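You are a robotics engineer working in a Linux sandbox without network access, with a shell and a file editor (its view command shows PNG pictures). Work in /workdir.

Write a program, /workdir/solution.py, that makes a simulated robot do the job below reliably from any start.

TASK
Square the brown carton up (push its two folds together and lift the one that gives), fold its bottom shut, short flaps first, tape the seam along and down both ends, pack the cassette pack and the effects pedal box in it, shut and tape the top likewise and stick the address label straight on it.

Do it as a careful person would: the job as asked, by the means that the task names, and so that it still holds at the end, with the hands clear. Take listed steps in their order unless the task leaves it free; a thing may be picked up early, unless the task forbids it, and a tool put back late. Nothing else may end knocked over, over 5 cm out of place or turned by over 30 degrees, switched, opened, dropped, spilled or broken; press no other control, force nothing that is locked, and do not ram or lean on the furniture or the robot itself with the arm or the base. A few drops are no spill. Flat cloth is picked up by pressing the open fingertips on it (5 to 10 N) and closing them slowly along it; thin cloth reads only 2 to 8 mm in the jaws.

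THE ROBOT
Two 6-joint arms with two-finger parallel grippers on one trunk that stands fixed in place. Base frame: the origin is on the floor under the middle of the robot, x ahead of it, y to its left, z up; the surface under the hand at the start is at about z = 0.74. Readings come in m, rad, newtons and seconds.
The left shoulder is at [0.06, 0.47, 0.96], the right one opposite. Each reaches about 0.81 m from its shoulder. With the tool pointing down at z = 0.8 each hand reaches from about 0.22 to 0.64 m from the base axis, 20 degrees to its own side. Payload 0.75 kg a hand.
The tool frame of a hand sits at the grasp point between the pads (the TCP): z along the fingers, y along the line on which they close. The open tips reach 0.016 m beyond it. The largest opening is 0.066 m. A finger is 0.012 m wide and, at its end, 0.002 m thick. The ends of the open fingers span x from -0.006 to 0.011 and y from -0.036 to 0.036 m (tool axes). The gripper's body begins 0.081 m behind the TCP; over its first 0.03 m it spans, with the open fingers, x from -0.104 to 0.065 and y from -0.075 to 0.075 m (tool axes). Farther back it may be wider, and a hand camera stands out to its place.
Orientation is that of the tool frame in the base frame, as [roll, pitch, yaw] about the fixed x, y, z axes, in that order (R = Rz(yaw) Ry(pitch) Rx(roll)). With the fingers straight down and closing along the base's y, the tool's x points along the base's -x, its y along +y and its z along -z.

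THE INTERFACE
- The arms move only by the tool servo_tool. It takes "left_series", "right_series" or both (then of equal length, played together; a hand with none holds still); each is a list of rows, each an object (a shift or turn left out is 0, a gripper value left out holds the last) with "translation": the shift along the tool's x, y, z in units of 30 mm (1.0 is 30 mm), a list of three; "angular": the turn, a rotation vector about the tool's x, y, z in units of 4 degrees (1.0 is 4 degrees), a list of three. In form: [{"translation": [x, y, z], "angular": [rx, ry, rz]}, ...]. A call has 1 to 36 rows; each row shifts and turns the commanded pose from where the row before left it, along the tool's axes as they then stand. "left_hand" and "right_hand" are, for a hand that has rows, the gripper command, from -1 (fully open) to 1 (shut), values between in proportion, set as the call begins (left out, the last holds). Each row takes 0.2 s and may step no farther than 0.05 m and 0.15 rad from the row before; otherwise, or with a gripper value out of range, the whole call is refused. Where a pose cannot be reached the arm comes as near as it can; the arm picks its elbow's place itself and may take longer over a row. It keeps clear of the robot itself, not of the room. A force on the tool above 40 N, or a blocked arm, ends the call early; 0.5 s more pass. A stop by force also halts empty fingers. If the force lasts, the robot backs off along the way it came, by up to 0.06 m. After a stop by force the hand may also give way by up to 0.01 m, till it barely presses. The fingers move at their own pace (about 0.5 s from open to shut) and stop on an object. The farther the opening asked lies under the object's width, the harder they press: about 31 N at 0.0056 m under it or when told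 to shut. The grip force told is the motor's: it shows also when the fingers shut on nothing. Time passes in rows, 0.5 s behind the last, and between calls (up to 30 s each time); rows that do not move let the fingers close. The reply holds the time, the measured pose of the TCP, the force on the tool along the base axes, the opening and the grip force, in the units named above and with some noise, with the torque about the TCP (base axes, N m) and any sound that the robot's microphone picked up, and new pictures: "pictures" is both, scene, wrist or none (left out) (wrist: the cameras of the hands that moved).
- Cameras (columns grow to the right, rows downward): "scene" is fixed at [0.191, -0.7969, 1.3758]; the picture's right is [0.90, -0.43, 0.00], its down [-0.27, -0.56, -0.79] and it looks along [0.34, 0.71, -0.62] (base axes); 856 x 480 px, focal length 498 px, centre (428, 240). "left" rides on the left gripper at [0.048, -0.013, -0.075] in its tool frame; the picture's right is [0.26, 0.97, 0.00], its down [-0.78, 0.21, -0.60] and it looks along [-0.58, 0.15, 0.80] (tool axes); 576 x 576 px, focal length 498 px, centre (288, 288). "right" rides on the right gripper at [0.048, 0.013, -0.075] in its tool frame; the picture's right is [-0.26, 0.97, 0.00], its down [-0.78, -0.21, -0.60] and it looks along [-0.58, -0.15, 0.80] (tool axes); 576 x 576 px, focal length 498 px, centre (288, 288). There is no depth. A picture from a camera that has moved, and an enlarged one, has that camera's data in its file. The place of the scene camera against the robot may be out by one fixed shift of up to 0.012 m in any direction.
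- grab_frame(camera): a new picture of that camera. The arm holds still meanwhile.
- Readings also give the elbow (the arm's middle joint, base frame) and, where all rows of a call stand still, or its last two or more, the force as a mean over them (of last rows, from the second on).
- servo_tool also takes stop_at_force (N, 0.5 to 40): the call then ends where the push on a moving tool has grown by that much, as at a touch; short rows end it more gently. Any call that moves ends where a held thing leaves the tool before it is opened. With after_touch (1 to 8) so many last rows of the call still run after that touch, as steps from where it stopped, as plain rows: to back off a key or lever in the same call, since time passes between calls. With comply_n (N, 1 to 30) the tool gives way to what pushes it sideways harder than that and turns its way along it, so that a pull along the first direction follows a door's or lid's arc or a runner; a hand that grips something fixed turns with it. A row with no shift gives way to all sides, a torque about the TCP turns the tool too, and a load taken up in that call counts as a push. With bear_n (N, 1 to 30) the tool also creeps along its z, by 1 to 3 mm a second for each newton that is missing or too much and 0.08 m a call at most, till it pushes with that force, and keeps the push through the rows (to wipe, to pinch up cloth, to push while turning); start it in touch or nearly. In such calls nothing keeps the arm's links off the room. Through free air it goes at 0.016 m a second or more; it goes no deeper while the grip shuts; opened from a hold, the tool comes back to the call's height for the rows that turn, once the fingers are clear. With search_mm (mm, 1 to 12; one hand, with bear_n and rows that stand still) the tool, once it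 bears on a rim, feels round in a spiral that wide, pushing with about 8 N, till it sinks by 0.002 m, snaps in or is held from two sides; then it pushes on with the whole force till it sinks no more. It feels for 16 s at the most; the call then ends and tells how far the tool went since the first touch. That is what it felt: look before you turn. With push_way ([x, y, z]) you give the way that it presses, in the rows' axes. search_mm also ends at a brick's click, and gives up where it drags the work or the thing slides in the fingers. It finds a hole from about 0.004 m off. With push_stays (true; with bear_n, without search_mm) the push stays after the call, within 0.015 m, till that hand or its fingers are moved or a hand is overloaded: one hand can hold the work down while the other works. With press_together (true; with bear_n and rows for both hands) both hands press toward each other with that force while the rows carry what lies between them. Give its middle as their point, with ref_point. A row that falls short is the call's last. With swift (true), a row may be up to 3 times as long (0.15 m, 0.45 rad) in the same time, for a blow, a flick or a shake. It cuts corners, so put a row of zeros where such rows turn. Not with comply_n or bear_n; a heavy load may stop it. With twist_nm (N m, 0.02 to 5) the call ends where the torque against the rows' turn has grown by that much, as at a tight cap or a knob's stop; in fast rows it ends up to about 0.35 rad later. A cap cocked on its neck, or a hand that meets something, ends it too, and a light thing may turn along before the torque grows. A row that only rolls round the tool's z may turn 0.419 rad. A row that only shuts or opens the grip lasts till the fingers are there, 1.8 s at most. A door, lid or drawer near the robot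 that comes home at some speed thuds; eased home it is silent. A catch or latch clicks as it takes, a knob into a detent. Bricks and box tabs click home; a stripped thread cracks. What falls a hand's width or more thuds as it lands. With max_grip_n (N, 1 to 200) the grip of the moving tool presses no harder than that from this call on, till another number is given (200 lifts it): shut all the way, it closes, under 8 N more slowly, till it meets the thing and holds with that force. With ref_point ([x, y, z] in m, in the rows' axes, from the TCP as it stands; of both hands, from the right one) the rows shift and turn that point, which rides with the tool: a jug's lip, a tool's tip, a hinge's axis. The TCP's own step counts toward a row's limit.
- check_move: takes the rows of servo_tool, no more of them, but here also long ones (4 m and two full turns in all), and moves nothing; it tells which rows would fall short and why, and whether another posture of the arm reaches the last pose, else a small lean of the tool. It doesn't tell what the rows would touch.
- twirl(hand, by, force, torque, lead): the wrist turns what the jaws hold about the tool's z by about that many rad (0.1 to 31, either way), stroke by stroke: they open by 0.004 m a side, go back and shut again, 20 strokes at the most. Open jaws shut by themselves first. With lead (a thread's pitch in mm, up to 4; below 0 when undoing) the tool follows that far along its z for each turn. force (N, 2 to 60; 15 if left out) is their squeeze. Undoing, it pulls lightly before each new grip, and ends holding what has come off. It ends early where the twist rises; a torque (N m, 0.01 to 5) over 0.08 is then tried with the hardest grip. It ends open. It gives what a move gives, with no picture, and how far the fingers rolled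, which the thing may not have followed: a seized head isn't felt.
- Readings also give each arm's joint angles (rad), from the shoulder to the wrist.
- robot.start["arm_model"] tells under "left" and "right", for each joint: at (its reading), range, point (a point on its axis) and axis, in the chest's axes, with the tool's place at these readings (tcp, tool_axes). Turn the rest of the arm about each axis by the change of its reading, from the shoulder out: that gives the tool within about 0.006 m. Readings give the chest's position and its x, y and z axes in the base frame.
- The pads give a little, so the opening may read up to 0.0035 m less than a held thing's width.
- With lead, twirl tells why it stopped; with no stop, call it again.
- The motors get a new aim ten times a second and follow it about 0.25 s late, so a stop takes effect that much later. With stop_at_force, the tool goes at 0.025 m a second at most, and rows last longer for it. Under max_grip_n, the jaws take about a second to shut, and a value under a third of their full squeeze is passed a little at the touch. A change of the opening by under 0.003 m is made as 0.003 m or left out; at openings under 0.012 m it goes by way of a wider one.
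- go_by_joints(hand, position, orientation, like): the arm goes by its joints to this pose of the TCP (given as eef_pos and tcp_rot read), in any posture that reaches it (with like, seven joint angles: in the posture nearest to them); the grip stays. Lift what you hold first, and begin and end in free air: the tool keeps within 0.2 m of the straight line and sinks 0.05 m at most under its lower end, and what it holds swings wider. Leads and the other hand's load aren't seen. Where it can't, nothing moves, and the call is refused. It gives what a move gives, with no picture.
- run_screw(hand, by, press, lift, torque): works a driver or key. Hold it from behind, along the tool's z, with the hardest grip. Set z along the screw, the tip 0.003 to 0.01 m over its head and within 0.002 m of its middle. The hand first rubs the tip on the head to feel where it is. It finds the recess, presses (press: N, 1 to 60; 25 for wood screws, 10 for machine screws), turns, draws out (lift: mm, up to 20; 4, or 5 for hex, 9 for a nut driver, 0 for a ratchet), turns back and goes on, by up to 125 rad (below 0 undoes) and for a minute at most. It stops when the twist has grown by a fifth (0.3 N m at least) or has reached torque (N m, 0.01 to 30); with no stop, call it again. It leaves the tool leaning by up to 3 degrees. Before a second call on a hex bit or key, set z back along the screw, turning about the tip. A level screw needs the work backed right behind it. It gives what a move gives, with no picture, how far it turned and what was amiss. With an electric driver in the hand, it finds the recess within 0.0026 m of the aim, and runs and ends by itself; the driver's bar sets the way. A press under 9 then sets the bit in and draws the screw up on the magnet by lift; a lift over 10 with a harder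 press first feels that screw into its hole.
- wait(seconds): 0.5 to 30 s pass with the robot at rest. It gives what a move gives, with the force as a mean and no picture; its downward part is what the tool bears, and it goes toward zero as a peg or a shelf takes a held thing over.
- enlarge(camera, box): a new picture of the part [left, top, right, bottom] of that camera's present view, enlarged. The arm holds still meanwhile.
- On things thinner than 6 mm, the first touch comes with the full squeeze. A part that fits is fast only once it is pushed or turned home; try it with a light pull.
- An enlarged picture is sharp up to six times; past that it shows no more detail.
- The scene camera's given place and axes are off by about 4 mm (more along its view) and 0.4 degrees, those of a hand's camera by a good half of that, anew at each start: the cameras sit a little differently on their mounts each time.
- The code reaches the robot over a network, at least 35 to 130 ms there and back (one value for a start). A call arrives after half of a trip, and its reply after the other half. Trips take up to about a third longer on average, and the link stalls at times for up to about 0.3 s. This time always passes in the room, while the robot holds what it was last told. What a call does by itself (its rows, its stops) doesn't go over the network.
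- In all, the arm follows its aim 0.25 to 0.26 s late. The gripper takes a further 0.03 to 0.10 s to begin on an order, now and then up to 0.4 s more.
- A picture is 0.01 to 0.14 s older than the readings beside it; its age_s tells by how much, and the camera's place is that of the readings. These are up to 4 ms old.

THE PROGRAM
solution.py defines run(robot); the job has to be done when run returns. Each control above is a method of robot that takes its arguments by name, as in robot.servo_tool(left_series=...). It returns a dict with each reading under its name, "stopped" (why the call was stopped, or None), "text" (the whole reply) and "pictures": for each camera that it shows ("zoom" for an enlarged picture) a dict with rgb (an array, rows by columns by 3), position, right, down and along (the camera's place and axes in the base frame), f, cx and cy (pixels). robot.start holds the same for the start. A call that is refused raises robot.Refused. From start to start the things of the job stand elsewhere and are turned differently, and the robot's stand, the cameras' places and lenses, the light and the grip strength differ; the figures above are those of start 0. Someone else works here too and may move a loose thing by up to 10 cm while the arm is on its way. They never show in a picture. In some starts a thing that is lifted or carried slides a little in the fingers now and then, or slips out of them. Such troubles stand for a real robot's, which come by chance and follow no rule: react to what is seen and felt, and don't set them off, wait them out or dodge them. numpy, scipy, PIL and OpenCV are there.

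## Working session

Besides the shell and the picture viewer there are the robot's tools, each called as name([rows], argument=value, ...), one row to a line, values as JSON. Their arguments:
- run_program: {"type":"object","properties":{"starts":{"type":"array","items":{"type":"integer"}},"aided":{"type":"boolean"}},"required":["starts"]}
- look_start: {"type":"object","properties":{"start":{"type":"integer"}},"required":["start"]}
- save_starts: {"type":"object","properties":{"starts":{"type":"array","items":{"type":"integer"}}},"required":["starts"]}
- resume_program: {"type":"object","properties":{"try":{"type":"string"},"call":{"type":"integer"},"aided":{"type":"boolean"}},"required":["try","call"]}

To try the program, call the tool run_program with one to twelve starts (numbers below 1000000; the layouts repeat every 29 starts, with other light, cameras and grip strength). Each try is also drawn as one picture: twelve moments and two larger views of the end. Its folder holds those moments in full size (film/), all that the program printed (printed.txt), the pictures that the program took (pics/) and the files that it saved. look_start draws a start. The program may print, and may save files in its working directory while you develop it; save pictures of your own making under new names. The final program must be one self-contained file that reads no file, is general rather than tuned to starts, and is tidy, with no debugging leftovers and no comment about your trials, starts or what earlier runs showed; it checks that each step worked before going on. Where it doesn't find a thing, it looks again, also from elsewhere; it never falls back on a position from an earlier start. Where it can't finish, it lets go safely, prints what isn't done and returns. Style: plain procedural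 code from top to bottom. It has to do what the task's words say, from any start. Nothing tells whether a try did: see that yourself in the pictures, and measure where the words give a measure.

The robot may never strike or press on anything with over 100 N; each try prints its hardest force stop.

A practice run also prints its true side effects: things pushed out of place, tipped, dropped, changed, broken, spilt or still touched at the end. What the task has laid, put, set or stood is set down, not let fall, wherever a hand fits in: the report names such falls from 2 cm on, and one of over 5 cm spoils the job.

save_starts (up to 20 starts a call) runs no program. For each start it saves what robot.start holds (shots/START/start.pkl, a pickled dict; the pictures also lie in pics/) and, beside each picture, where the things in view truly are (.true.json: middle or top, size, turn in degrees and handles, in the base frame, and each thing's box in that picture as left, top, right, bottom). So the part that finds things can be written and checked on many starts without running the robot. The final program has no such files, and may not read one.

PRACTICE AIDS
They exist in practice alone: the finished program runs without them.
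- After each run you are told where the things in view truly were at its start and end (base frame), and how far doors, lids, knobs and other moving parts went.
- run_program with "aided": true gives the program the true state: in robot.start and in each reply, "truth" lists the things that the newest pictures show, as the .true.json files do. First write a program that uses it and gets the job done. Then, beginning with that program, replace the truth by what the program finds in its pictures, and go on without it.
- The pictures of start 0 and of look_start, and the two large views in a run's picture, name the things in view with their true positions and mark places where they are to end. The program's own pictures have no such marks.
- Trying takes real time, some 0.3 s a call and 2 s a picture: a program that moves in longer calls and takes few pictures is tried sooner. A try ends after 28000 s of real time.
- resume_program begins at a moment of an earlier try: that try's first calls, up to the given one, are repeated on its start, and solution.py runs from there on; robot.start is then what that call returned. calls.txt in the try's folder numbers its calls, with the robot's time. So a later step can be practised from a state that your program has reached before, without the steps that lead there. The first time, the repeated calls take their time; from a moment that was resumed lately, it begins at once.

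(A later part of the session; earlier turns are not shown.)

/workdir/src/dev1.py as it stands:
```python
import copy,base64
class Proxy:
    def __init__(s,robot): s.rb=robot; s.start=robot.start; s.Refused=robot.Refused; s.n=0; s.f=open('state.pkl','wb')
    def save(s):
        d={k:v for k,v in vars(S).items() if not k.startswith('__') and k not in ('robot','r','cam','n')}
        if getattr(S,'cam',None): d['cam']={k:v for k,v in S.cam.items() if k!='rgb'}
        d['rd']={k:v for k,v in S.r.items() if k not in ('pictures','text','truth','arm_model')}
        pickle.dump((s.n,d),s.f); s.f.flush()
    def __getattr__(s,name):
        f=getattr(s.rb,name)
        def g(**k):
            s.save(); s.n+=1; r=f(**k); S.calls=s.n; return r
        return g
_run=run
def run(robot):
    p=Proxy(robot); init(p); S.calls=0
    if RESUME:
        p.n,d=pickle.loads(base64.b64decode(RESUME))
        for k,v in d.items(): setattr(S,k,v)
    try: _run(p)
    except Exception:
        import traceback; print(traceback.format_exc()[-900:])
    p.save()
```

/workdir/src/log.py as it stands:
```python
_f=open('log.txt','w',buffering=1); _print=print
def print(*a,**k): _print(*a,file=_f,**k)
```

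View /workdir/view/a.png

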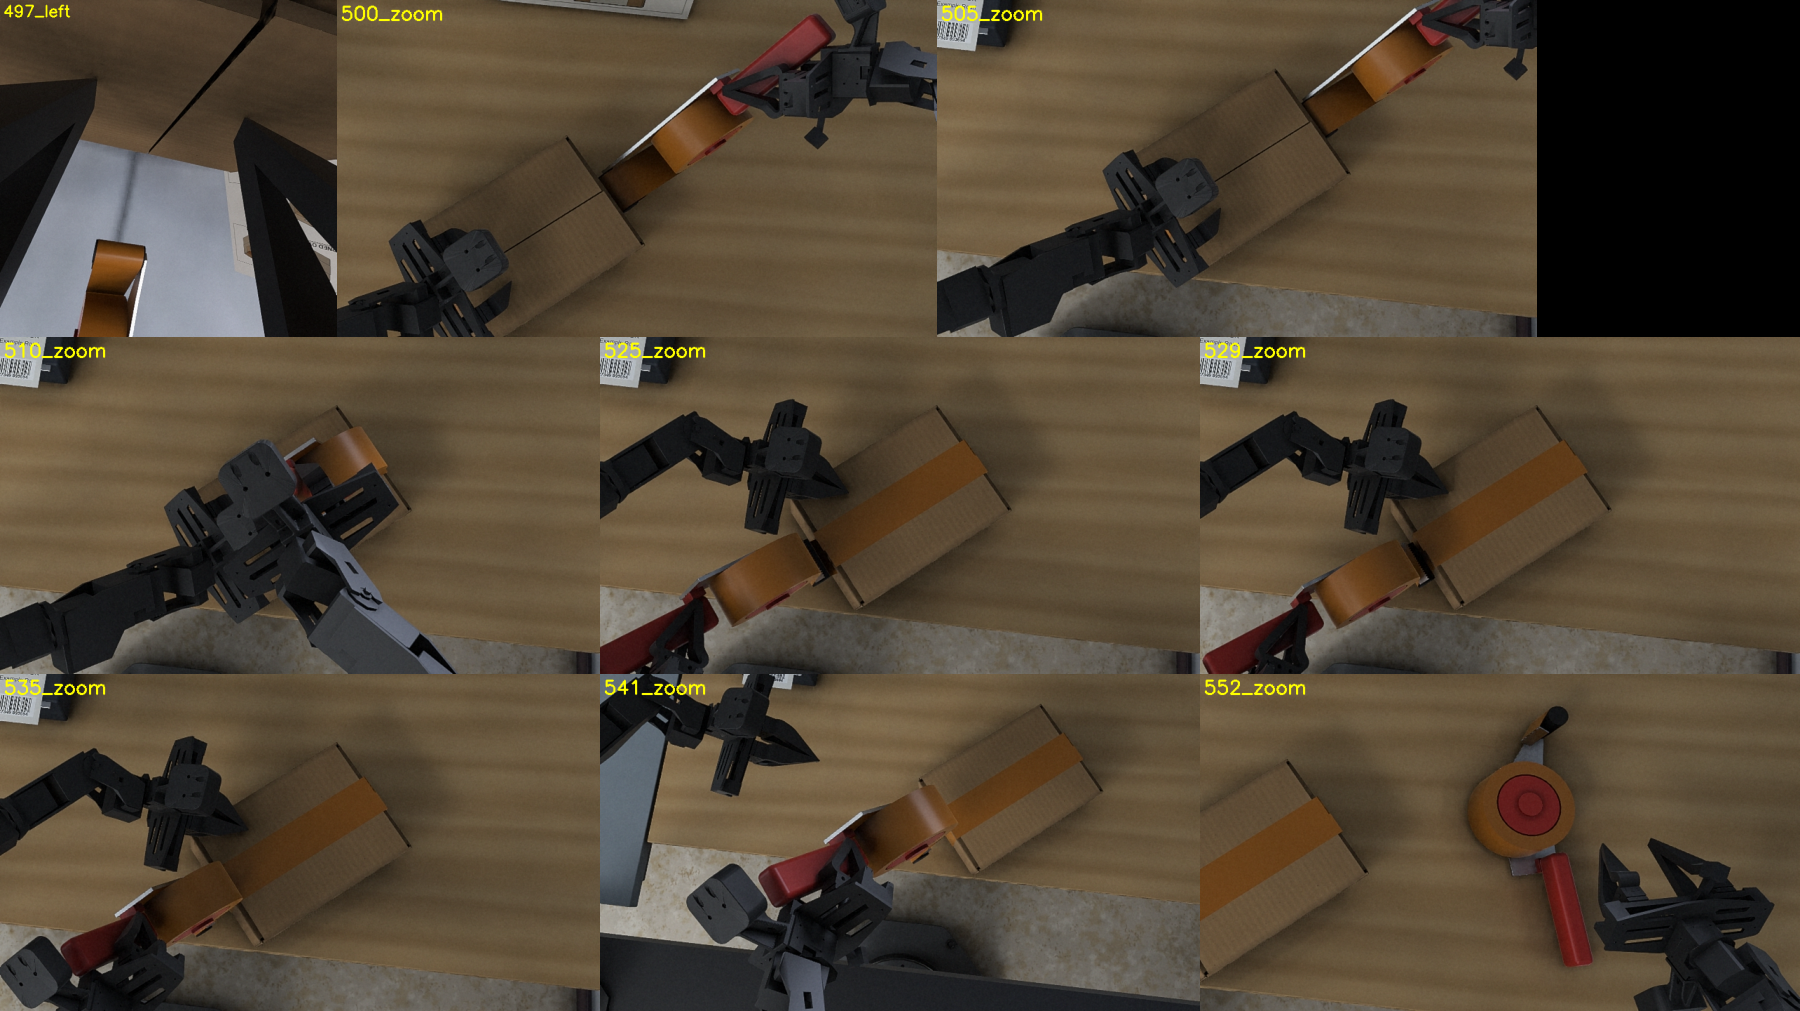

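```bash
cd /workdir; ls; ls src exp tools; wc -l src/*.py; cat mk.sh; ls runs | tail -5
```

```text
__pycache__
exp
mk.sh
pics
runs
shots
solution.py
src
start0
tools
view
exp:
c1.py
c2.py
cal1.py
e1.py
e2.py
e3.py
e4.py
f1.py
f10.py
f11.py
f12.py
f13.py
f14.py
f2.py
f3.py
f4.py
f5.py
f6.py
f7.py
f8.py
f9.py
fl1.py
fl2.py
fl3.py
fl4.py
g1.py
g2.py
id1.py
id2.py
id3.py
k1.py
l1.py
p1.py
r1.py
s1.py
s2.py
s3.py
t1.py
t10.py
t11.py
t12.py
t13.py
t14.py
t2.py
t3.py
t4.py
t5.py
t6.py
t7.py
t8.py
t9.py
u1.py
u2.py
u3.py

src:
base0.py
clamp0.py
clamp1.py
dev1.py
fold0.py
fold1.py
gun0.py
kin.py
log.py
mot0.py
mot1.py
mot2.py
off9.py
tape0.py

tools:
cal.py
cal2.py
cal3.py
coll.py
dev.py
dry.py
fplan.py
last.sh
lay.py
lplan.py
mont.py
ov.py
plan.py
rd.py
st.py
stiff.py
stiff2.py
stiff3.py
tplan.py
tplan2.py
   41 src/base0.py
    9 src/clamp0.py
    4 src/clamp1.py
   23 src/dev1.py
   45 src/fold0.py
   18 src/fold1.py
   31 src/gun0.py
   43 src/kin.py
    2 src/log.py
   95 src/mot0.py
  125 src/mot1.py
   28 src/mot2.py
   16 src/off9.py
   22 src/tape0.py
  502 total
#!/usr/bin/env python3
# usage: mk.sh [-r try call] files...
import sys,pickle,base64,py_compile
a=sys.argv[1:]; res=''
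if a[0]=='-r':
    f=open(f'/workdir/runs/{a[1]}/state.pkl','rb'); want=int(a[2]); got=None
    try:
        while True:
            x=pickle.load(f)
            if x[0]==want and got is None: got=x
            if got is not None and 'T' not in got[1] and 'T' in x[1]: got[1]['T']=x[1]['T']
    except EOFError: pass
    res=base64.b64encode(pickle.dumps(got)).decode(); assert got; a=a[3:]
s=''.join(open('/workdir/'+f).read() for f in ['src/base0.py','src/log.py','src/kin.py','src/mot1.py']+a)
s+=f'RESUME={res!r}\n'+open('/workdir/src/dev1.py').read()
open('/workdir/solution.py','w').write(s); py_compile.compile('/workdir/solution.py',doraise=True)
import os; os.system('python3 /workdir/tools/dry.py')
082_start9
083_start9
084_start9
085_start9
086_start9
```

```bash
cd /workdir; cat src/base0.py src/log.py src/kin.py src/mot1.py
```

```text
import numpy as np, cv2, json, pickle
from scipy.spatial.transform import Rotation as Rot
np.set_printoptions(precision=4, suppress=True, linewidth=200)
A=lambda *a: np.array(a[0] if len(a)==1 else a, float)
def unit(v):
    v=np.asarray(v,float); return v/np.linalg.norm(v)
def rv(v): return Rot.from_rotvec(v).as_matrix()
def vr(R): return Rot.from_matrix(R).as_rotvec()
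def Rz(a): return rv([0,0,a])
def frame(z,x):
    z=unit(z); x=unit(np.asarray(x,float)-z*np.dot(x,z)); return np.column_stack([x,np.cross(z,x),z])
def meas(r,h): return A(r[h+'_eef_pos']), Rot.from_euler('xyz',r[h+'_tcp_rot']).as_matrix()
class S: pass
def init(robot):
    S.robot=robot; S.r=robot.start; S.n=0
    S.cmd={h:meas(S.r,h) for h in ('left','right')}
def rows_to(p,R,path):
    rows=[]
    for p2,R2 in path:
        rows.append({'translation':[float(x) for x in R.T@(p2-p)/0.03],'angular':[float(x) for x in vr(R.T@R2)/np.radians(4)]})
        p,R=p2,R2
    return rows
def line(p,R,p2,R2,step=0.03,turn=0.12,n=None):
    w=vr(R.T@R2)
    n=n or max(1,int(np.ceil(max(np.linalg.norm(p2-p)/step,np.linalg.norm(w)/turn))))
    return [(p+(p2-p)*k/n,R@rv(w*k/n)) for k in range(1,n+1)]
def show(tag=''):
    r=S.r
    for h in ('left','right'):
        p,R=meas(r,h); pc,Rc=S.cmd[h]
        print(tag,h,'p',p,'err',p-pc,np.degrees(vr(R@Rc.T)).round(1),'F',r[h+'_contact_force'],'w',r[h+'_width'],'stop',r['stopped'])
def move(h,p2,R2=None,grip=None,step=0.03,turn=0.12,**kw):
    p,R=S.cmd[h]
    if R2 is None: R2=R
    path=line(p,R,A(p2),R2,step,turn)
    for i in range(0,len(path),36):
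        a={h+'_series':rows_to(*S.cmd[h],path[i:i+36])}
        if grip is not None: a[h+'_hand']=grip
        S.r=S.robot.servo_tool(**a,**kw); S.cmd[h]=path[i:i+36][-1]
    return S.r
def truth(r): return {t['name']:t for t in r.get('truth',[])}
_f=open('log.txt','w',buffering=1); _print=print
def print(*a,**k): _print(*a,file=_f,**k)
def Ry(a): return rv([0,a,0])
def Rx(a): return rv([a,0,0])
SIDE={'left':-1.0,'right':1.0}
SHOULDER={'left':A(0.06,0.47,0.96),'right':A(0.06,-0.47,0.96)}
UPPER,BEND,FORE,HAND=0.30585,0.1959,0.3,0.1997
LIMITS=A([[-3.05,3.05],[-1.815,1.22],[0.035,3.10],[-3.05,3.05],[-1.83,2.199],[-3.05,3.05]])
def joints(r,h):
    q=A(r[h+'_joint angles'])[[0,1,3,4,5,6]]; s=SIDE[h]
    return q*A(s,1,1,s,1,s)
def fk(h,q):
    B=Rz(q[0]); e=SHOULDER[h]+B@Ry(q[1]+BEND)@A(0,0,UPPER)
    F=B@Ry(q[1]+q[2]); w=e+F[:,2]*FORE
    R=F@Rz(q[3])@Ry(q[4])@Rz(q[5])
    return w+R[:,2]*HAND,R,e,w
def wrap(a): return (a+np.pi)%(2*np.pi)-np.pi
def ik(h,p,R):
    d=p-R[:,2]*HAND-SHOULDER[h]; D=np.linalg.norm(d)
    if D>=UPPER+FORE-1e-4 or D<0.03: return []
    q0=np.arctan2(d[1],d[0]); el=np.arctan2(np.hypot(d[0],d[1]),d[2])
    a=np.arccos((UPPER**2+D*D-FORE**2)/(2*UPPER*D)); b=np.arccos((FORE**2+D*D-UPPER**2)/(2*FORE*D))
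    q1=el-a-BEND; q2=el+b-q1
    M=(Rz(q0)@Ry(q1+q2)).T@R
    q4=np.arccos(np.clip(M[2,2],-1,1)); q3=np.arctan2(M[1,2],M[0,2]); q5=np.arctan2(M[2,1],-M[2,0])
    return [A(q0,q1,q2,q3,q4,q5),A(q0,q1,q2,wrap(q3+np.pi),-q4,wrap(q5+np.pi))]
def margin(q): return min((q-LIMITS[:,0]).min(),(LIMITS[:,1]-q).min())
def reach(h,p,R): return UPPER+FORE-np.linalg.norm(p-R[:,2]*HAND-SHOULDER[h])
def project(cam,P):
    d=A(P)-cam['position']; z=d@A(cam['along'])
    return np.stack([cam['cx']+cam['f']*(d@A(cam['right']))/z,cam['cy']+cam['f']*(d@A(cam['down']))/z],-1)
def ray(cam,px):
    px=A(px); return A(cam['along'])+((px[...,0:1]-cam['cx'])*A(cam['right'])+(px[...,1:2]-cam['cy'])*A(cam['down']))/cam['f']
def on_plane(cam,px,z):
    d=ray(cam,px); return A(cam['position'])+d*((z-cam['position'][2])/d[...,2:3])
def zoom(P,half=0.15,camera='scene',cam=None):
    cam=cam or S.cam
    c=project(cam,P); s=half*cam['f']/((A(P)-cam['position'])@A(cam['along']))
    H,W=(480,856) if camera=='scene' else (576,576)
    box=[int(max(0,c[0]-s*W/H)),int(max(0,c[1]-s)),int(min(W,c[0]+s*W/H)),int(min(H,c[1]+s))]
    return S.robot.enlarge(camera=camera,box=box)
def jac(h,q):
    p,R,e,w=fk(h,q); B=Rz(q[0]); F=B@Ry(q[1]+q[2])
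    ax=[A(0,0,1),B[:,1],B[:,1],F[:,2],(F@Rz(q[3]))[:,1],R[:,2]]; at=[SHOULDER[h],SHOULDER[h],e,w,w,w]
    return np.array([np.r_[np.cross(a,p-o),a] for a,o in zip(ax,at)]).T
import re
HANDS=('left','right')
UP=A(0,0,1)
DOWN=frame([0,0,-1],[-1,0,0])
PLAY=A(0.0025,0.019,0.0065,0.004,0.004,0.003); SAG=A(-0.001,0.007,0.003,0.003,0.002,-0.001)
STIFF=A(200,150,150,45,50,10)
_init=init
def init(robot):
    _init(robot); S.sent=dict(S.cmd); S.q={h:joints(S.r,h) for h in HANDS}
    S.way={h:np.zeros(6) for h in HANDS}; S.sag={h:np.zeros(6) for h in HANDS}
    S.push={h:np.zeros(3) for h in HANDS}
    S.cam=robot.start['pictures'].get('scene')
def nearest(h,p,R,q):
    s=ik(h,p,R)
    if not s: return None
    return min(s,key=lambda x:np.abs(wrap(x-q))[3:].sum())
def lead(h,p,R):
    q=nearest(h,p,R,S.q[h])
    if q is None or margin(q)<0:
        print('UNREACHABLE',h,p,R[:,2],reach(h,p,R),q); raise RuntimeError('unreachable')
    S.way[h]=np.clip(S.way[h]+wrap(q-S.q[h])/0.0015,-1,1); S.q[h]=q
    return fk(h,q+PLAY*S.way[h]-S.sag[h]+jac(h,q)[:3].T@S.push[h]/STIFF)[:2]
def play(left=None,right=None,lg=None,rg=None,**kw):
    S.robot.save()
    paths={h:list(p) for h,p in (('left',left),('right',right)) if p}
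    n=max(len(p) for p in paths.values())
    last={h:S.sent[h] for h in paths}; out={h:[] for h in paths}
    for k in range(n):
        nxt={h:lead(h,*p[min(k,len(p)-1)]) for h,p in paths.items()}
        m=max(len(line(*last[h],*nxt[h],0.048,0.145)) for h in paths)
        for h in paths: out[h]+=line(*last[h],*nxt[h],n=m)
        last=nxt
    n=len(out[h]); pics=kw.pop('pictures',None)
    for h in paths: S.cmd[h]=paths[h][-1]
    for i in range(0,n,36):
        a={}
        for h,g in (('left',lg),('right',rg)):
            if h in paths:
                a[h+'_series']=rows_to(*S.sent[h],out[h][i:i+36])
                if g is not None: a[h+'_hand']=g
        if pics and i+36>=n: a['pictures']=pics
        S.r=S.robot.servo_tool(**a,**kw); S.n+=1
        for h in paths: S.sent[h]=out[h][i:i+36][-1]
        L=[l for l in S.r['text'].split('\n') if not re.match(r'(left|right)_(eef_pos|tcp_rot|contact_force|torque|width|gripper_force|joint angles|elbow)|chest|time_s|(left|right) joints allow|stopped|stops so far',l)]
        if L: print('   text:',L)
        if 'out of reach' in S.r['text']: raise RuntimeError('desync')
        if S.r['stopped']:
            print('STOPPED',S.r['stopped'][:90])
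            for h in paths: S.cmd[h]=meas(S.r,h); S.sent[h]=_meas(S.r,h); S.q[h]=joints(S.r,h); S.way[h]*=0; S.sag[h]*=0
            break
    return S.r
def path(h,*way,step=0.03,turn=0.12):
    p,R=S.cmd[h]; out=[]
    for w in way:
        p2,R2=w if isinstance(w,tuple) else (w,R)
        out+=line(p,R,A(p2),R2,step,turn); p,R=A(p2),R2
    return out
def mv(h,*way,grip=None,step=0.03,turn=0.12,**kw):
    return play(**{h:path(h,*way,step=step,turn=turn),h[0]+'g':grip},**kw)
def settle(h,n=2,tol=0.0012):
    for k in range(n):
        p,R=meas(S.r,h)
        if np.linalg.norm(p-S.cmd[h][0])<tol: return
        q=nearest(h,p,R,S.q[h]); S.sag[h]=S.sag[h]+wrap(q-S.q[h]); S.q[h]=q
        play(**{h:[S.cmd[h]]})
def jpath(h,p2,R2,flip=None):
    q=joints(S.r,h); p,R=S.cmd[h]
    q=min(ik(h,p,R),key=lambda s:np.abs(wrap(s-q)).sum())
    s=[x for x in ik(h,A(p2),R2) if margin(x)>0]
    q2=min(s,key=lambda s:np.abs(s-q).sum()) if flip is None else ik(h,A(p2),R2)[flip]
    n=2
    while True:
        out=[fk(h,q+(q2-q)*k/n)[:2] for k in range(n+1)]
        if all(np.linalg.norm(a[0]-b[0])<0.04 and np.linalg.norm(vr(a[1].T@b[1]))<0.13 for a,b in zip(out,out[1:])) and np.abs(q2-q).max()/n<0.2: return out[1:]
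        n+=1
def jmv(h,p2,R2,grip=None,flip=None,**kw): return play(**{h:jpath(h,p2,R2,flip),h[0]+'g':grip},**kw)
def sh(h,tag=''):
    r=S.r; p,R=meas(r,h); pc,Rc=S.cmd[h]
    print(f'[{S.calls}]',tag,h[0],'p',p.round(3),'err',((p-pc)*1000).round(1),np.degrees(vr(R@Rc.T)).round(1),'F',r[h+'_contact_force'],'w',r[h+'_width'],r[h+'_gripper_force'])
def tr(r,names=('brown carton',)):
    T=truth(r); S.T={**getattr(S,"T",{}),**T}; s=""
    for n in names:
        if n in T: t=T[n]; s+=f"{n} {t['centre']} yaw {t['yaw']} tilt {t['tilt']} | "
    for n,t in sorted(T.items()):
        if 'now' in t: w=n.split()[2:]; s+=''.join(x[0] for x in w[:2])+f"={t['now']:.0f} "
    print(f"   T[{S.calls}]:",s); return T
def snap(P,half=0.2,names=('brown carton',)):
    r=zoom(P,half,cam=S.cam); S.n+=1; return tr(r,names)
def pic(c):
    r=S.robot.grab_frame(camera=c); S.n+=1
    if c=='scene': S.cam=r['pictures']['scene']
    return r
def opening(w): return float(np.clip(1-2*w/0.066,-1,1))
def touch(h,d=-UP,far=0.04,step=0.004,lag=0.004,coarse=0):
    if coarse: mv(h,S.cmd[h][0]+d*coarse,step=0.008)
    for k in range(int(far/step)):
        mv(h,S.cmd[h][0]+d*step)
        if (S.cmd[h][0]-meas(S.r,h)[0])@d>lag: return True
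    return False
def cam_in_tool(h):
    s=SIDE[h]
    Ct=np.column_stack([[-0.26*s,0.97,0],[-0.78,-0.21*s,-0.6],[-0.58,-0.15*s,0.8]]); U,_,V=np.linalg.svd(Ct)
    return A(0.048,0.013*s,-0.075),U@V
def lookpose(h,pos,look,zmin=0.77):
    best=None; pc,Ct=cam_in_tool(h)
    for roll in np.radians(np.arange(0,360,10)):
        al=unit(look-pos); x=unit(np.cross(al,[0.3,1,0.1])); x=rv(al*roll)@x
        R=np.column_stack([x,np.cross(al,x),al])@Ct.T; p=pos-R@pc
        pts=p+A([[0,0.036,0.016],[0,-0.036,0.016],[0.065,0,-0.075],[-0.104,0,-0.1],[0.025,0.075,-0.08],[0.025,-0.075,-0.08],[-0.025,0.075,-0.08],[-0.025,-0.075,-0.08],[0.03,0.03,-0.2],[-0.03,-0.03,-0.2]])@R.T
        for q in ik(h,p,R)[:1]:
            if pts[:,2].min()>zmin and margin(q)>0.1:
                sc=min(margin(q),reach(h,p,R)*10)-0.1*abs(q[5])-0.1*abs(q[3])
                if best is None or sc>best[0]: best=(sc,p,R)
    return best and best[1:]
def goz(h,z,tol=0.0012,n=8):
    for k in range(n):
        e=z-meas(S.r,h)[0][2]
        if abs(e)<tol: return
        mv(h,S.cmd[h][0]+UP*np.clip(e*1.2,-0.008,0.008))

def both(f,ts,**kw): return play(**{h:[f(h,t) for t in ts] for h in HANDS},**kw)
def jboth(f,**kw): return play(**{h:jpath(h,*f(h)) for h in HANDS},**kw)
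def mboth(f,step=0.02,**kw): return play(**{h:path(h,f(h),step=step) for h in HANDS},**kw)
def shb(tag=''):
    for h in HANDS: sh(h,tag)
```

```bash
cd /workdir; cat src/off9.py src/mot2.py src/fold0.py src/fold1.py src/gun0.py src/tape0.py src/dev1.py
```

```text
OFF={'left':np.radians([-0.63,0.17,0.15,2.07,-0.72,-0.62]),'right':np.radians([-0.67,0.02,0.22,2.1,-1.12,1.9])}
_meas=meas; _joints=joints
def joints(r,h): return _joints(r,h)+OFF[h]
def meas(r,h):
    q=_joints(r,h); p,R=_meas(r,h); a,Ra=fk(h,q)[:2]; b,Rb=fk(h,q+OFF[h])[:2]
    return p+b-a,Rb@Ra.T@R
def lead(h,p,R):
    q=nearest(h,p,R,S.q[h])
    if q is None or margin(q-OFF[h])<0:
        print('UNREACHABLE',h,p,R[:,2],reach(h,p,R),q); raise RuntimeError('unreachable')
    S.way[h]=np.clip(S.way[h]+wrap(q-S.q[h])/0.0015,-1,1); S.q[h]=q
    return fk(h,q-OFF[h]+PLAY*S.way[h]-S.sag[h]+jac(h,q)[:3].T@S.push[h]/STIFF)[:2]
def rebase():
    if not getattr(S,'based',0):
        for h in HANDS: S.q[h]=S.q[h]+OFF[h]; S.cmd[h]=fk(h,S.q[h])[:2]
        S.based=1
PLAY=A(0.0028,0.015,0.008,0.003,0.0045,0.0038); STIFF=A(260,290,300,48,90,12)
def droop(h,q):
    p,R,e,w=fk(h,q); t=jac(h,q).T@np.r_[-UP,np.cross(R[:,2]*0.1,UP)]
    return -t*A(0,0.018,0.017,0.08,0.045,0)-A(0,0.019*(e-SHOULDER[h])@Rz(q[0])[:,0]+0.007,0,0,0,0)
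def ensure():
    if not hasattr(S,'F'):
        S.F={h:np.zeros(3) for h in HANDS}; S.at={h:A(0,0,0.016) for h in HANDS}; S.load={h:(0.0,np.zeros(3)) for h in HANDS}; S.bend={h:np.zeros(6) for h in HANDS}; S.synced={h:0 for h in HANDS}
def lead(h,p,R,F=None):
    ensure(); q=nearest(h,p,R,S.q[h])
    if q is None or margin(q-OFF[h])<0:
        print('UNREACHABLE',h,p,R[:,2],reach(h,p,R),q); raise RuntimeError('unreachable')
    if F is not None: S.F[h]=A(F)
    J=jac(h,q); m,com=S.load[h]
    bend=J.T@np.r_[S.F[h],np.cross(R@S.at[h],S.F[h])]/STIFF
    S.way[h]=np.clip(S.way[h]+(wrap(q-S.q[h])+0.15*(bend-S.bend[h]))/0.0015,-1,1); S.q[h]=q; S.bend[h]=bend
    carry=J.T@np.r_[UP*m,np.cross(R@com,UP*m)]/STIFF
    return fk(h,q-OFF[h]+PLAY*S.way[h]-S.sag[h]+bend+carry+droop(h,q)*S.synced[h])[:2]
_play1=play
def play(*a,**k):
    r=_play1(*a,**k)
    for h in HANDS: S.cmd[h]=S.cmd[h][:2]
    return r
def sync(h):
    ensure(); p,R=_meas(S.r,h); p=p+UP*0.008
    S.r=S.robot.go_by_joints(hand=h,position=[float(x) for x in p],orientation=[float(x) for x in Rot.from_matrix(R).as_euler('xyz')],like=S.r[h+'_joint angles'])
    S.sent[h]=(p,R); S.sag[h]*=0; S.synced[h]=1; S.cmd[h]=meas(S.r,h); S.q[h]=nearest(h,*S.cmd[h],S.q[h])
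def push(h,F,n=4):
    ensure(); F0=S.F[h]; return [(*S.cmd[h],F0+(A(F)-F0)*k/n) for k in range(1,n+1)]
def box(T):
    f,b=A(T['brown carton front wall']['centre'] if 'brown carton front wall' in T else T['brown carton']['centre']),A(T['brown carton back wall']['centre'])
    a=np.radians(T['brown carton']['yaw']); return (f+b)/2,A(np.cos(a),np.sin(a),0)
def fpose(P,n,r,al,ga,off=0.004):
    al,ga=np.radians(al),np.radians(ga)
    tip=P+r*(UP*np.cos(al)-n*np.sin(al))+off*(n*np.cos(al)+UP*np.sin(al))
    R=frame(-n*np.sin(ga)-UP*np.cos(ga),-n*np.cos(ga)+UP*np.sin(ga))
    return tip-R@A(-0.003,0,0.016),R
def lpose(c,u,h,r,al,off=0.005,up=0,out=0,ga=0.8):
    n=np.cross(UP,u)*SIDE[h]; m=u*SIDE[h]; al=np.radians(al)
    tip=c+n*0.0767+r*(UP*np.cos(al)-n*np.sin(al))+off*(n*np.cos(al)+UP*np.sin(al))+UP*up+m*out
    R=frame(-m*np.sin(ga)-UP*np.cos(ga),-m*np.cos(ga)+UP*np.sin(ga))
    return tip-R@A(0,0,0.016),R
def lpose2(c,u,h,r,al,off=0.004,up=0,out=0,lean=0.3,along=0.9):
    n=-np.cross(UP,u)*SIDE[h]; m=u*SIDE[h]; al=np.radians(al)
    tip=c+n*0.0767+r*(UP*np.cos(al)-n*np.sin(al))+off*(n*np.cos(al)+UP*np.sin(al))+UP*up+m*out
    R=frame(-(m*along+n*lean+UP*0.8),-UP)
    return tip-R@A(0,0,0.016),R
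def hold(c,d,s,z,w=0.0,ga=0.8):
    R=frame(-d*np.sin(ga)-UP*np.cos(ga),-UP)
    return c+d*s+np.cross(-d,UP)*-w+UP*z-R@A(0.008,0,0.016),R
def dirn(a): return A(np.cos(np.radians(a)),np.sin(np.radians(a)),0)
def strad(c,m,n,s,a,z,rho,ga=50):
    # inner tip: s inside of long flap n, a inside of the short hinge at end m, z over the hinge
    ga,rho=np.radians(ga),np.radians(rho); zt=-m*np.sin(ga)-UP*np.cos(ga); k=UP*np.sin(ga)-m*np.cos(ga)
    e=n*np.cos(rho)+k*np.sin(rho); up=k*np.cos(rho)-n*np.sin(rho)
    R=frame(zt,-up); tip=c+m*(0.1067-a)+n*(0.0767-s)+UP*z
    return tip+e*0.033-zt*0.016,R
def keys(K,n):
    K=A(K); return [K[i]+(K[i+1]-K[i])*t for i in range(len(K)-1) for t in np.arange(1,n+1)/n]
def guard(lim=0.028):
    for h in HANDS:
        if S.r['stopped'] or np.linalg.norm(meas(S.r,h)[0]-S.cmd[h][0])>lim: raise RuntimeError('lag')
def seen(d):
    T=snap(S.c); c,u=box(T); c[2]=S.c[2]; S.c=c; d=u*np.sign(u@d); return c,d,-np.cross(d,UP)
def lever(c,m,n,a,r,be,bh,ga=45,off=0.002):
    # outer tip on the long flap n at radius r and angle be; hand turned about the hinge by bh
    be,bh,ga=np.radians([be,bh,ga]); k=UP*np.cos(bh)-n*np.sin(bh); e=n*np.cos(bh)+UP*np.sin(bh)
    zt=-m*np.sin(ga)-k*np.cos(ga); R=frame(zt,-k)
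    tip=c+UP*0.0035+m*(0.1067-a)+n*0.0767+r*(UP*np.cos(be)-n*np.sin(be))+off*(n*np.cos(be)+UP*np.sin(be))
    return tip-e*0.033-zt*0.016,R
def shove(c,m,n,a,r,be,ga=50,off=0.003):
    be,ga=np.radians([be,ga]); R=frame(-n*np.sin(ga)-UP*np.cos(ga),-UP)
    tip=c+UP*0.0035+m*(0.1067-a)+n*0.0767+r*(UP*np.cos(be)-n*np.sin(be))+off*(n*np.cos(be)+UP*np.sin(be))
    return tip-R@A(0.005,0,0.016),R
HL,HW=0.1067,0.0767
def pt(s,w,z): return S.c+S.d*s+np.cross(S.d,UP)*w+UP*z
def look(half=0.2):
    T=snap(S.c,half); T={**S.T,**T}; c,u=box(T); c[2]=S.c[2]; S.c=c; S.d=u*np.sign(u@S.d); S.f=np.cross(S.d,UP); print('     c',c.round(4),np.degrees(np.arctan2(S.d[1],S.d[0])).round(1))
def lean(m,ga): ga=np.radians(ga); return -m*np.sin(ga)-UP*np.cos(ga)
def creaser(a,z,ga,w,s=0.04):
    R=frame(lean(S.d,ga),S.f); e=R[:,1]*np.sign(R[:,1]@-S.d)
    return pt(HL-a,s-HW,z)-e*w/2-R[:,2]*0.016,R
def poker(m,s,w,z,ga):
    R=frame(lean(m,ga),-UP); return pt(s,w,z)-R[:,2]*0.016,R
def about(pose,P,w): Q=rv(w); return P+Q@(pose[0]-P),Q@pose[1]
def arc(r,be,off=0.003):
    be=np.radians(be); return r*np.sin(be)-off*np.cos(be),0.0035+r*np.cos(be)+off*np.sin(be)
def go(h,P,**k): play(**{h:P},**k); sh(h); guard()
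def flappinch(m,side,a,r,ga):
    R=frame(lean(m,ga),-UP); return S.c+m*(HL-a)+S.f*side*HW+UP*(0.0035+r)-R[:,2]*0.016,R
def holder(s,w,z,ga=46):
    R=frame(lean(S.d,ga),-UP); return pt(s,w,z)-R@A(0.008,0,0.016),R
from scipy.optimize import least_squares
ROLLER=A(0.1415,-0.051,0.0); HANDLE=A(-0.093,-0.017,0)
def gunpose(g,R0):
    c=A(g['centre']); h=A(g['handles'][0])
    def f(x):
        R=rv(x)@R0; u=R[:,0]
        return np.r_[(c+R@HANDLE-h)/0.001,(np.degrees(np.arccos(np.clip(R[2,2],-1,1)))-g['tilt'])/0.7,np.degrees(wrap(np.arctan2(u[1],u[0])-np.radians(g['yaw'])))*np.hypot(u[0],u[1])/0.7,x/0.3]
    s=least_squares(f,np.zeros(3)); return c,rv(s.x)@R0
def gunsee(half=0.15,at=None,h='right'):
    p,R=meas(S.r,h)
    r=zoom(p+R@S.g[0]*0.8 if at is None else at,half,cam=S.cam); S.n+=1
    T=truth(r); g=T.get('red tape gun')
    if g:
        c,Rg=gunpose(g,R@S.g[1]); ro=c+Rg@ROLLER; S.g=(R.T@(ro-p),R.T@Rg)
        print('   roller',ro.round(3),'u',Rg[:,0].round(2),'w',Rg[:,2].round(2),'in tool',(S.g[0]*1000).round(0),'rot',"psi",np.degrees(np.arctan2(S.g[1][2,0],abs(S.g[1][0,0]))).round(1),"yaw",np.degrees(S.g[1][1,0]).round(1),"roll",np.degrees(S.g[1][1,2]).round(1))
    new=[(n,T[n]) for n in T if 'tape' in n and n!='red tape gun']
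    if new: print('   ',new)
    return T
def gpose(ro,d,el):
    # travel direction d (horizontal), handle elevation el
    el=np.radians(el); u=-(d*np.cos(el)+UP*np.sin(el)); w=np.cross(-d,UP); Rg=np.column_stack([u,np.cross(w,u),w])
    R=Rg@S.g[1].T; return A(ro)-R@S.g[0],R
def gpath(*way,d,step=0.01,turn=5):
    out=[]
    for (a,ea),(b,eb) in zip(way,way[1:]):
        n=max(1,int(np.ceil(max(np.linalg.norm(A(b)-a)/step,abs(eb-ea)/turn))))
        out+=[gpose(A(a)+(A(b)-a)*k/n,d,ea+(eb-ea)*k/n) for k in range(1,n+1)]
    return out
def txt():
    t=S.r['text']; L=[l for l in t.split('\n') if not l.startswith(('left_','right_','chest','time_s'))]
    if L: print('   text:',L)
def rp(s,z,w=0): return pt(s,w,0.005+z)
def gway(K,step=0.005):
    # rows of s, z, elevation, force along d, force up
    K=A(K); out=[]
    for a,b in zip(K,K[1:]):
        n=int(max(1,np.ceil(max(np.hypot(*(b-a)[:2])/step,abs(b[2]-a[2])/4,np.hypot(*(b-a)[3:])/2.5))))
        for k in range(1,n+1):
            x=a+(b-a)*k/n; out.append((*gpose(rp(x[0],x[1]),S.d,x[2]),S.d*x[3]+UP*x[4]))
    return out
def gm(*K,step=0.005,left=None):
    S.at['right']=S.g[0]; play(right=gway([S.k,*K],step),left=left); S.k=K[-1]; gs(K[-1])
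def gs(tag=''):
    p,R=meas(S.r,'right'); ro=p+R@S.g[0]-S.c-UP*0.005; u=(R@S.g[1])[:,0]; F=A(S.r['right_contact_force']); L=A(S.r['left_contact_force'])
    print(f'[{S.calls}]',A(tag).round(3),'roller s,w,z',(A(ro@S.d,ro@S.f,ro[2])*1000).round(1),'el',np.degrees(np.arctan2(-u[2],-u@S.d)).round(1),'F',A(F@S.d,F@S.f,F[2]).round(1),'L',A(L@S.d,L@S.f,L[2]).round(1),'T',(A(S.r['right_torque'])@S.f).round(2),S.r['right_width'])
def see():
    g=S.g; gunsee(0.2); S.g=g; look(); pic('left')
def side(z,s=0.06,w=0.058,k=1.0,ga=58): return poker(unit(S.d+S.f*k),s,w,z,ga)
def corner(e,a0,a1,el0,el1,F,T=2.0,n=4):
    out=[]
    for t in np.linspace(0,1,n+1):
        a=np.radians(a0+(a1-a0)*t); c,s=np.cos(a),np.sin(a); out.append((e-c*0.0115,s*0.0115,el0+(el1-el0)*t,F*c+T*s,-F*s+T*c))
    return out
import copy,base64
class Proxy:
    def __init__(s,robot): s.rb=robot; s.start=robot.start; s.Refused=robot.Refused; s.n=0; s.f=open('state.pkl','wb')
    def save(s):
        d={k:v for k,v in vars(S).items() if not k.startswith('__') and k not in ('robot','r','cam','n')}
        if getattr(S,'cam',None): d['cam']={k:v for k,v in S.cam.items() if k!='rgb'}
        d['rd']={k:v for k,v in S.r.items() if k not in ('pictures','text','truth','arm_model')}
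        pickle.dump((s.n,d),s.f); s.f.flush()
    def __getattr__(s,name):
        f=getattr(s.rb,name)
        def g(**k):
            s.save(); s.n+=1; r=f(**k); S.calls=s.n; return r
        return g
_run=run
def run(robot):
    p=Proxy(robot); init(p); S.calls=0
    if RESUME:
        p.n,d=pickle.loads(base64.b64decode(RESUME))
        for k,v in d.items(): setattr(S,k,v)
    try: _run(p)
    except Exception:
        import traceback; print(traceback.format_exc()[-900:])
    p.save()
```

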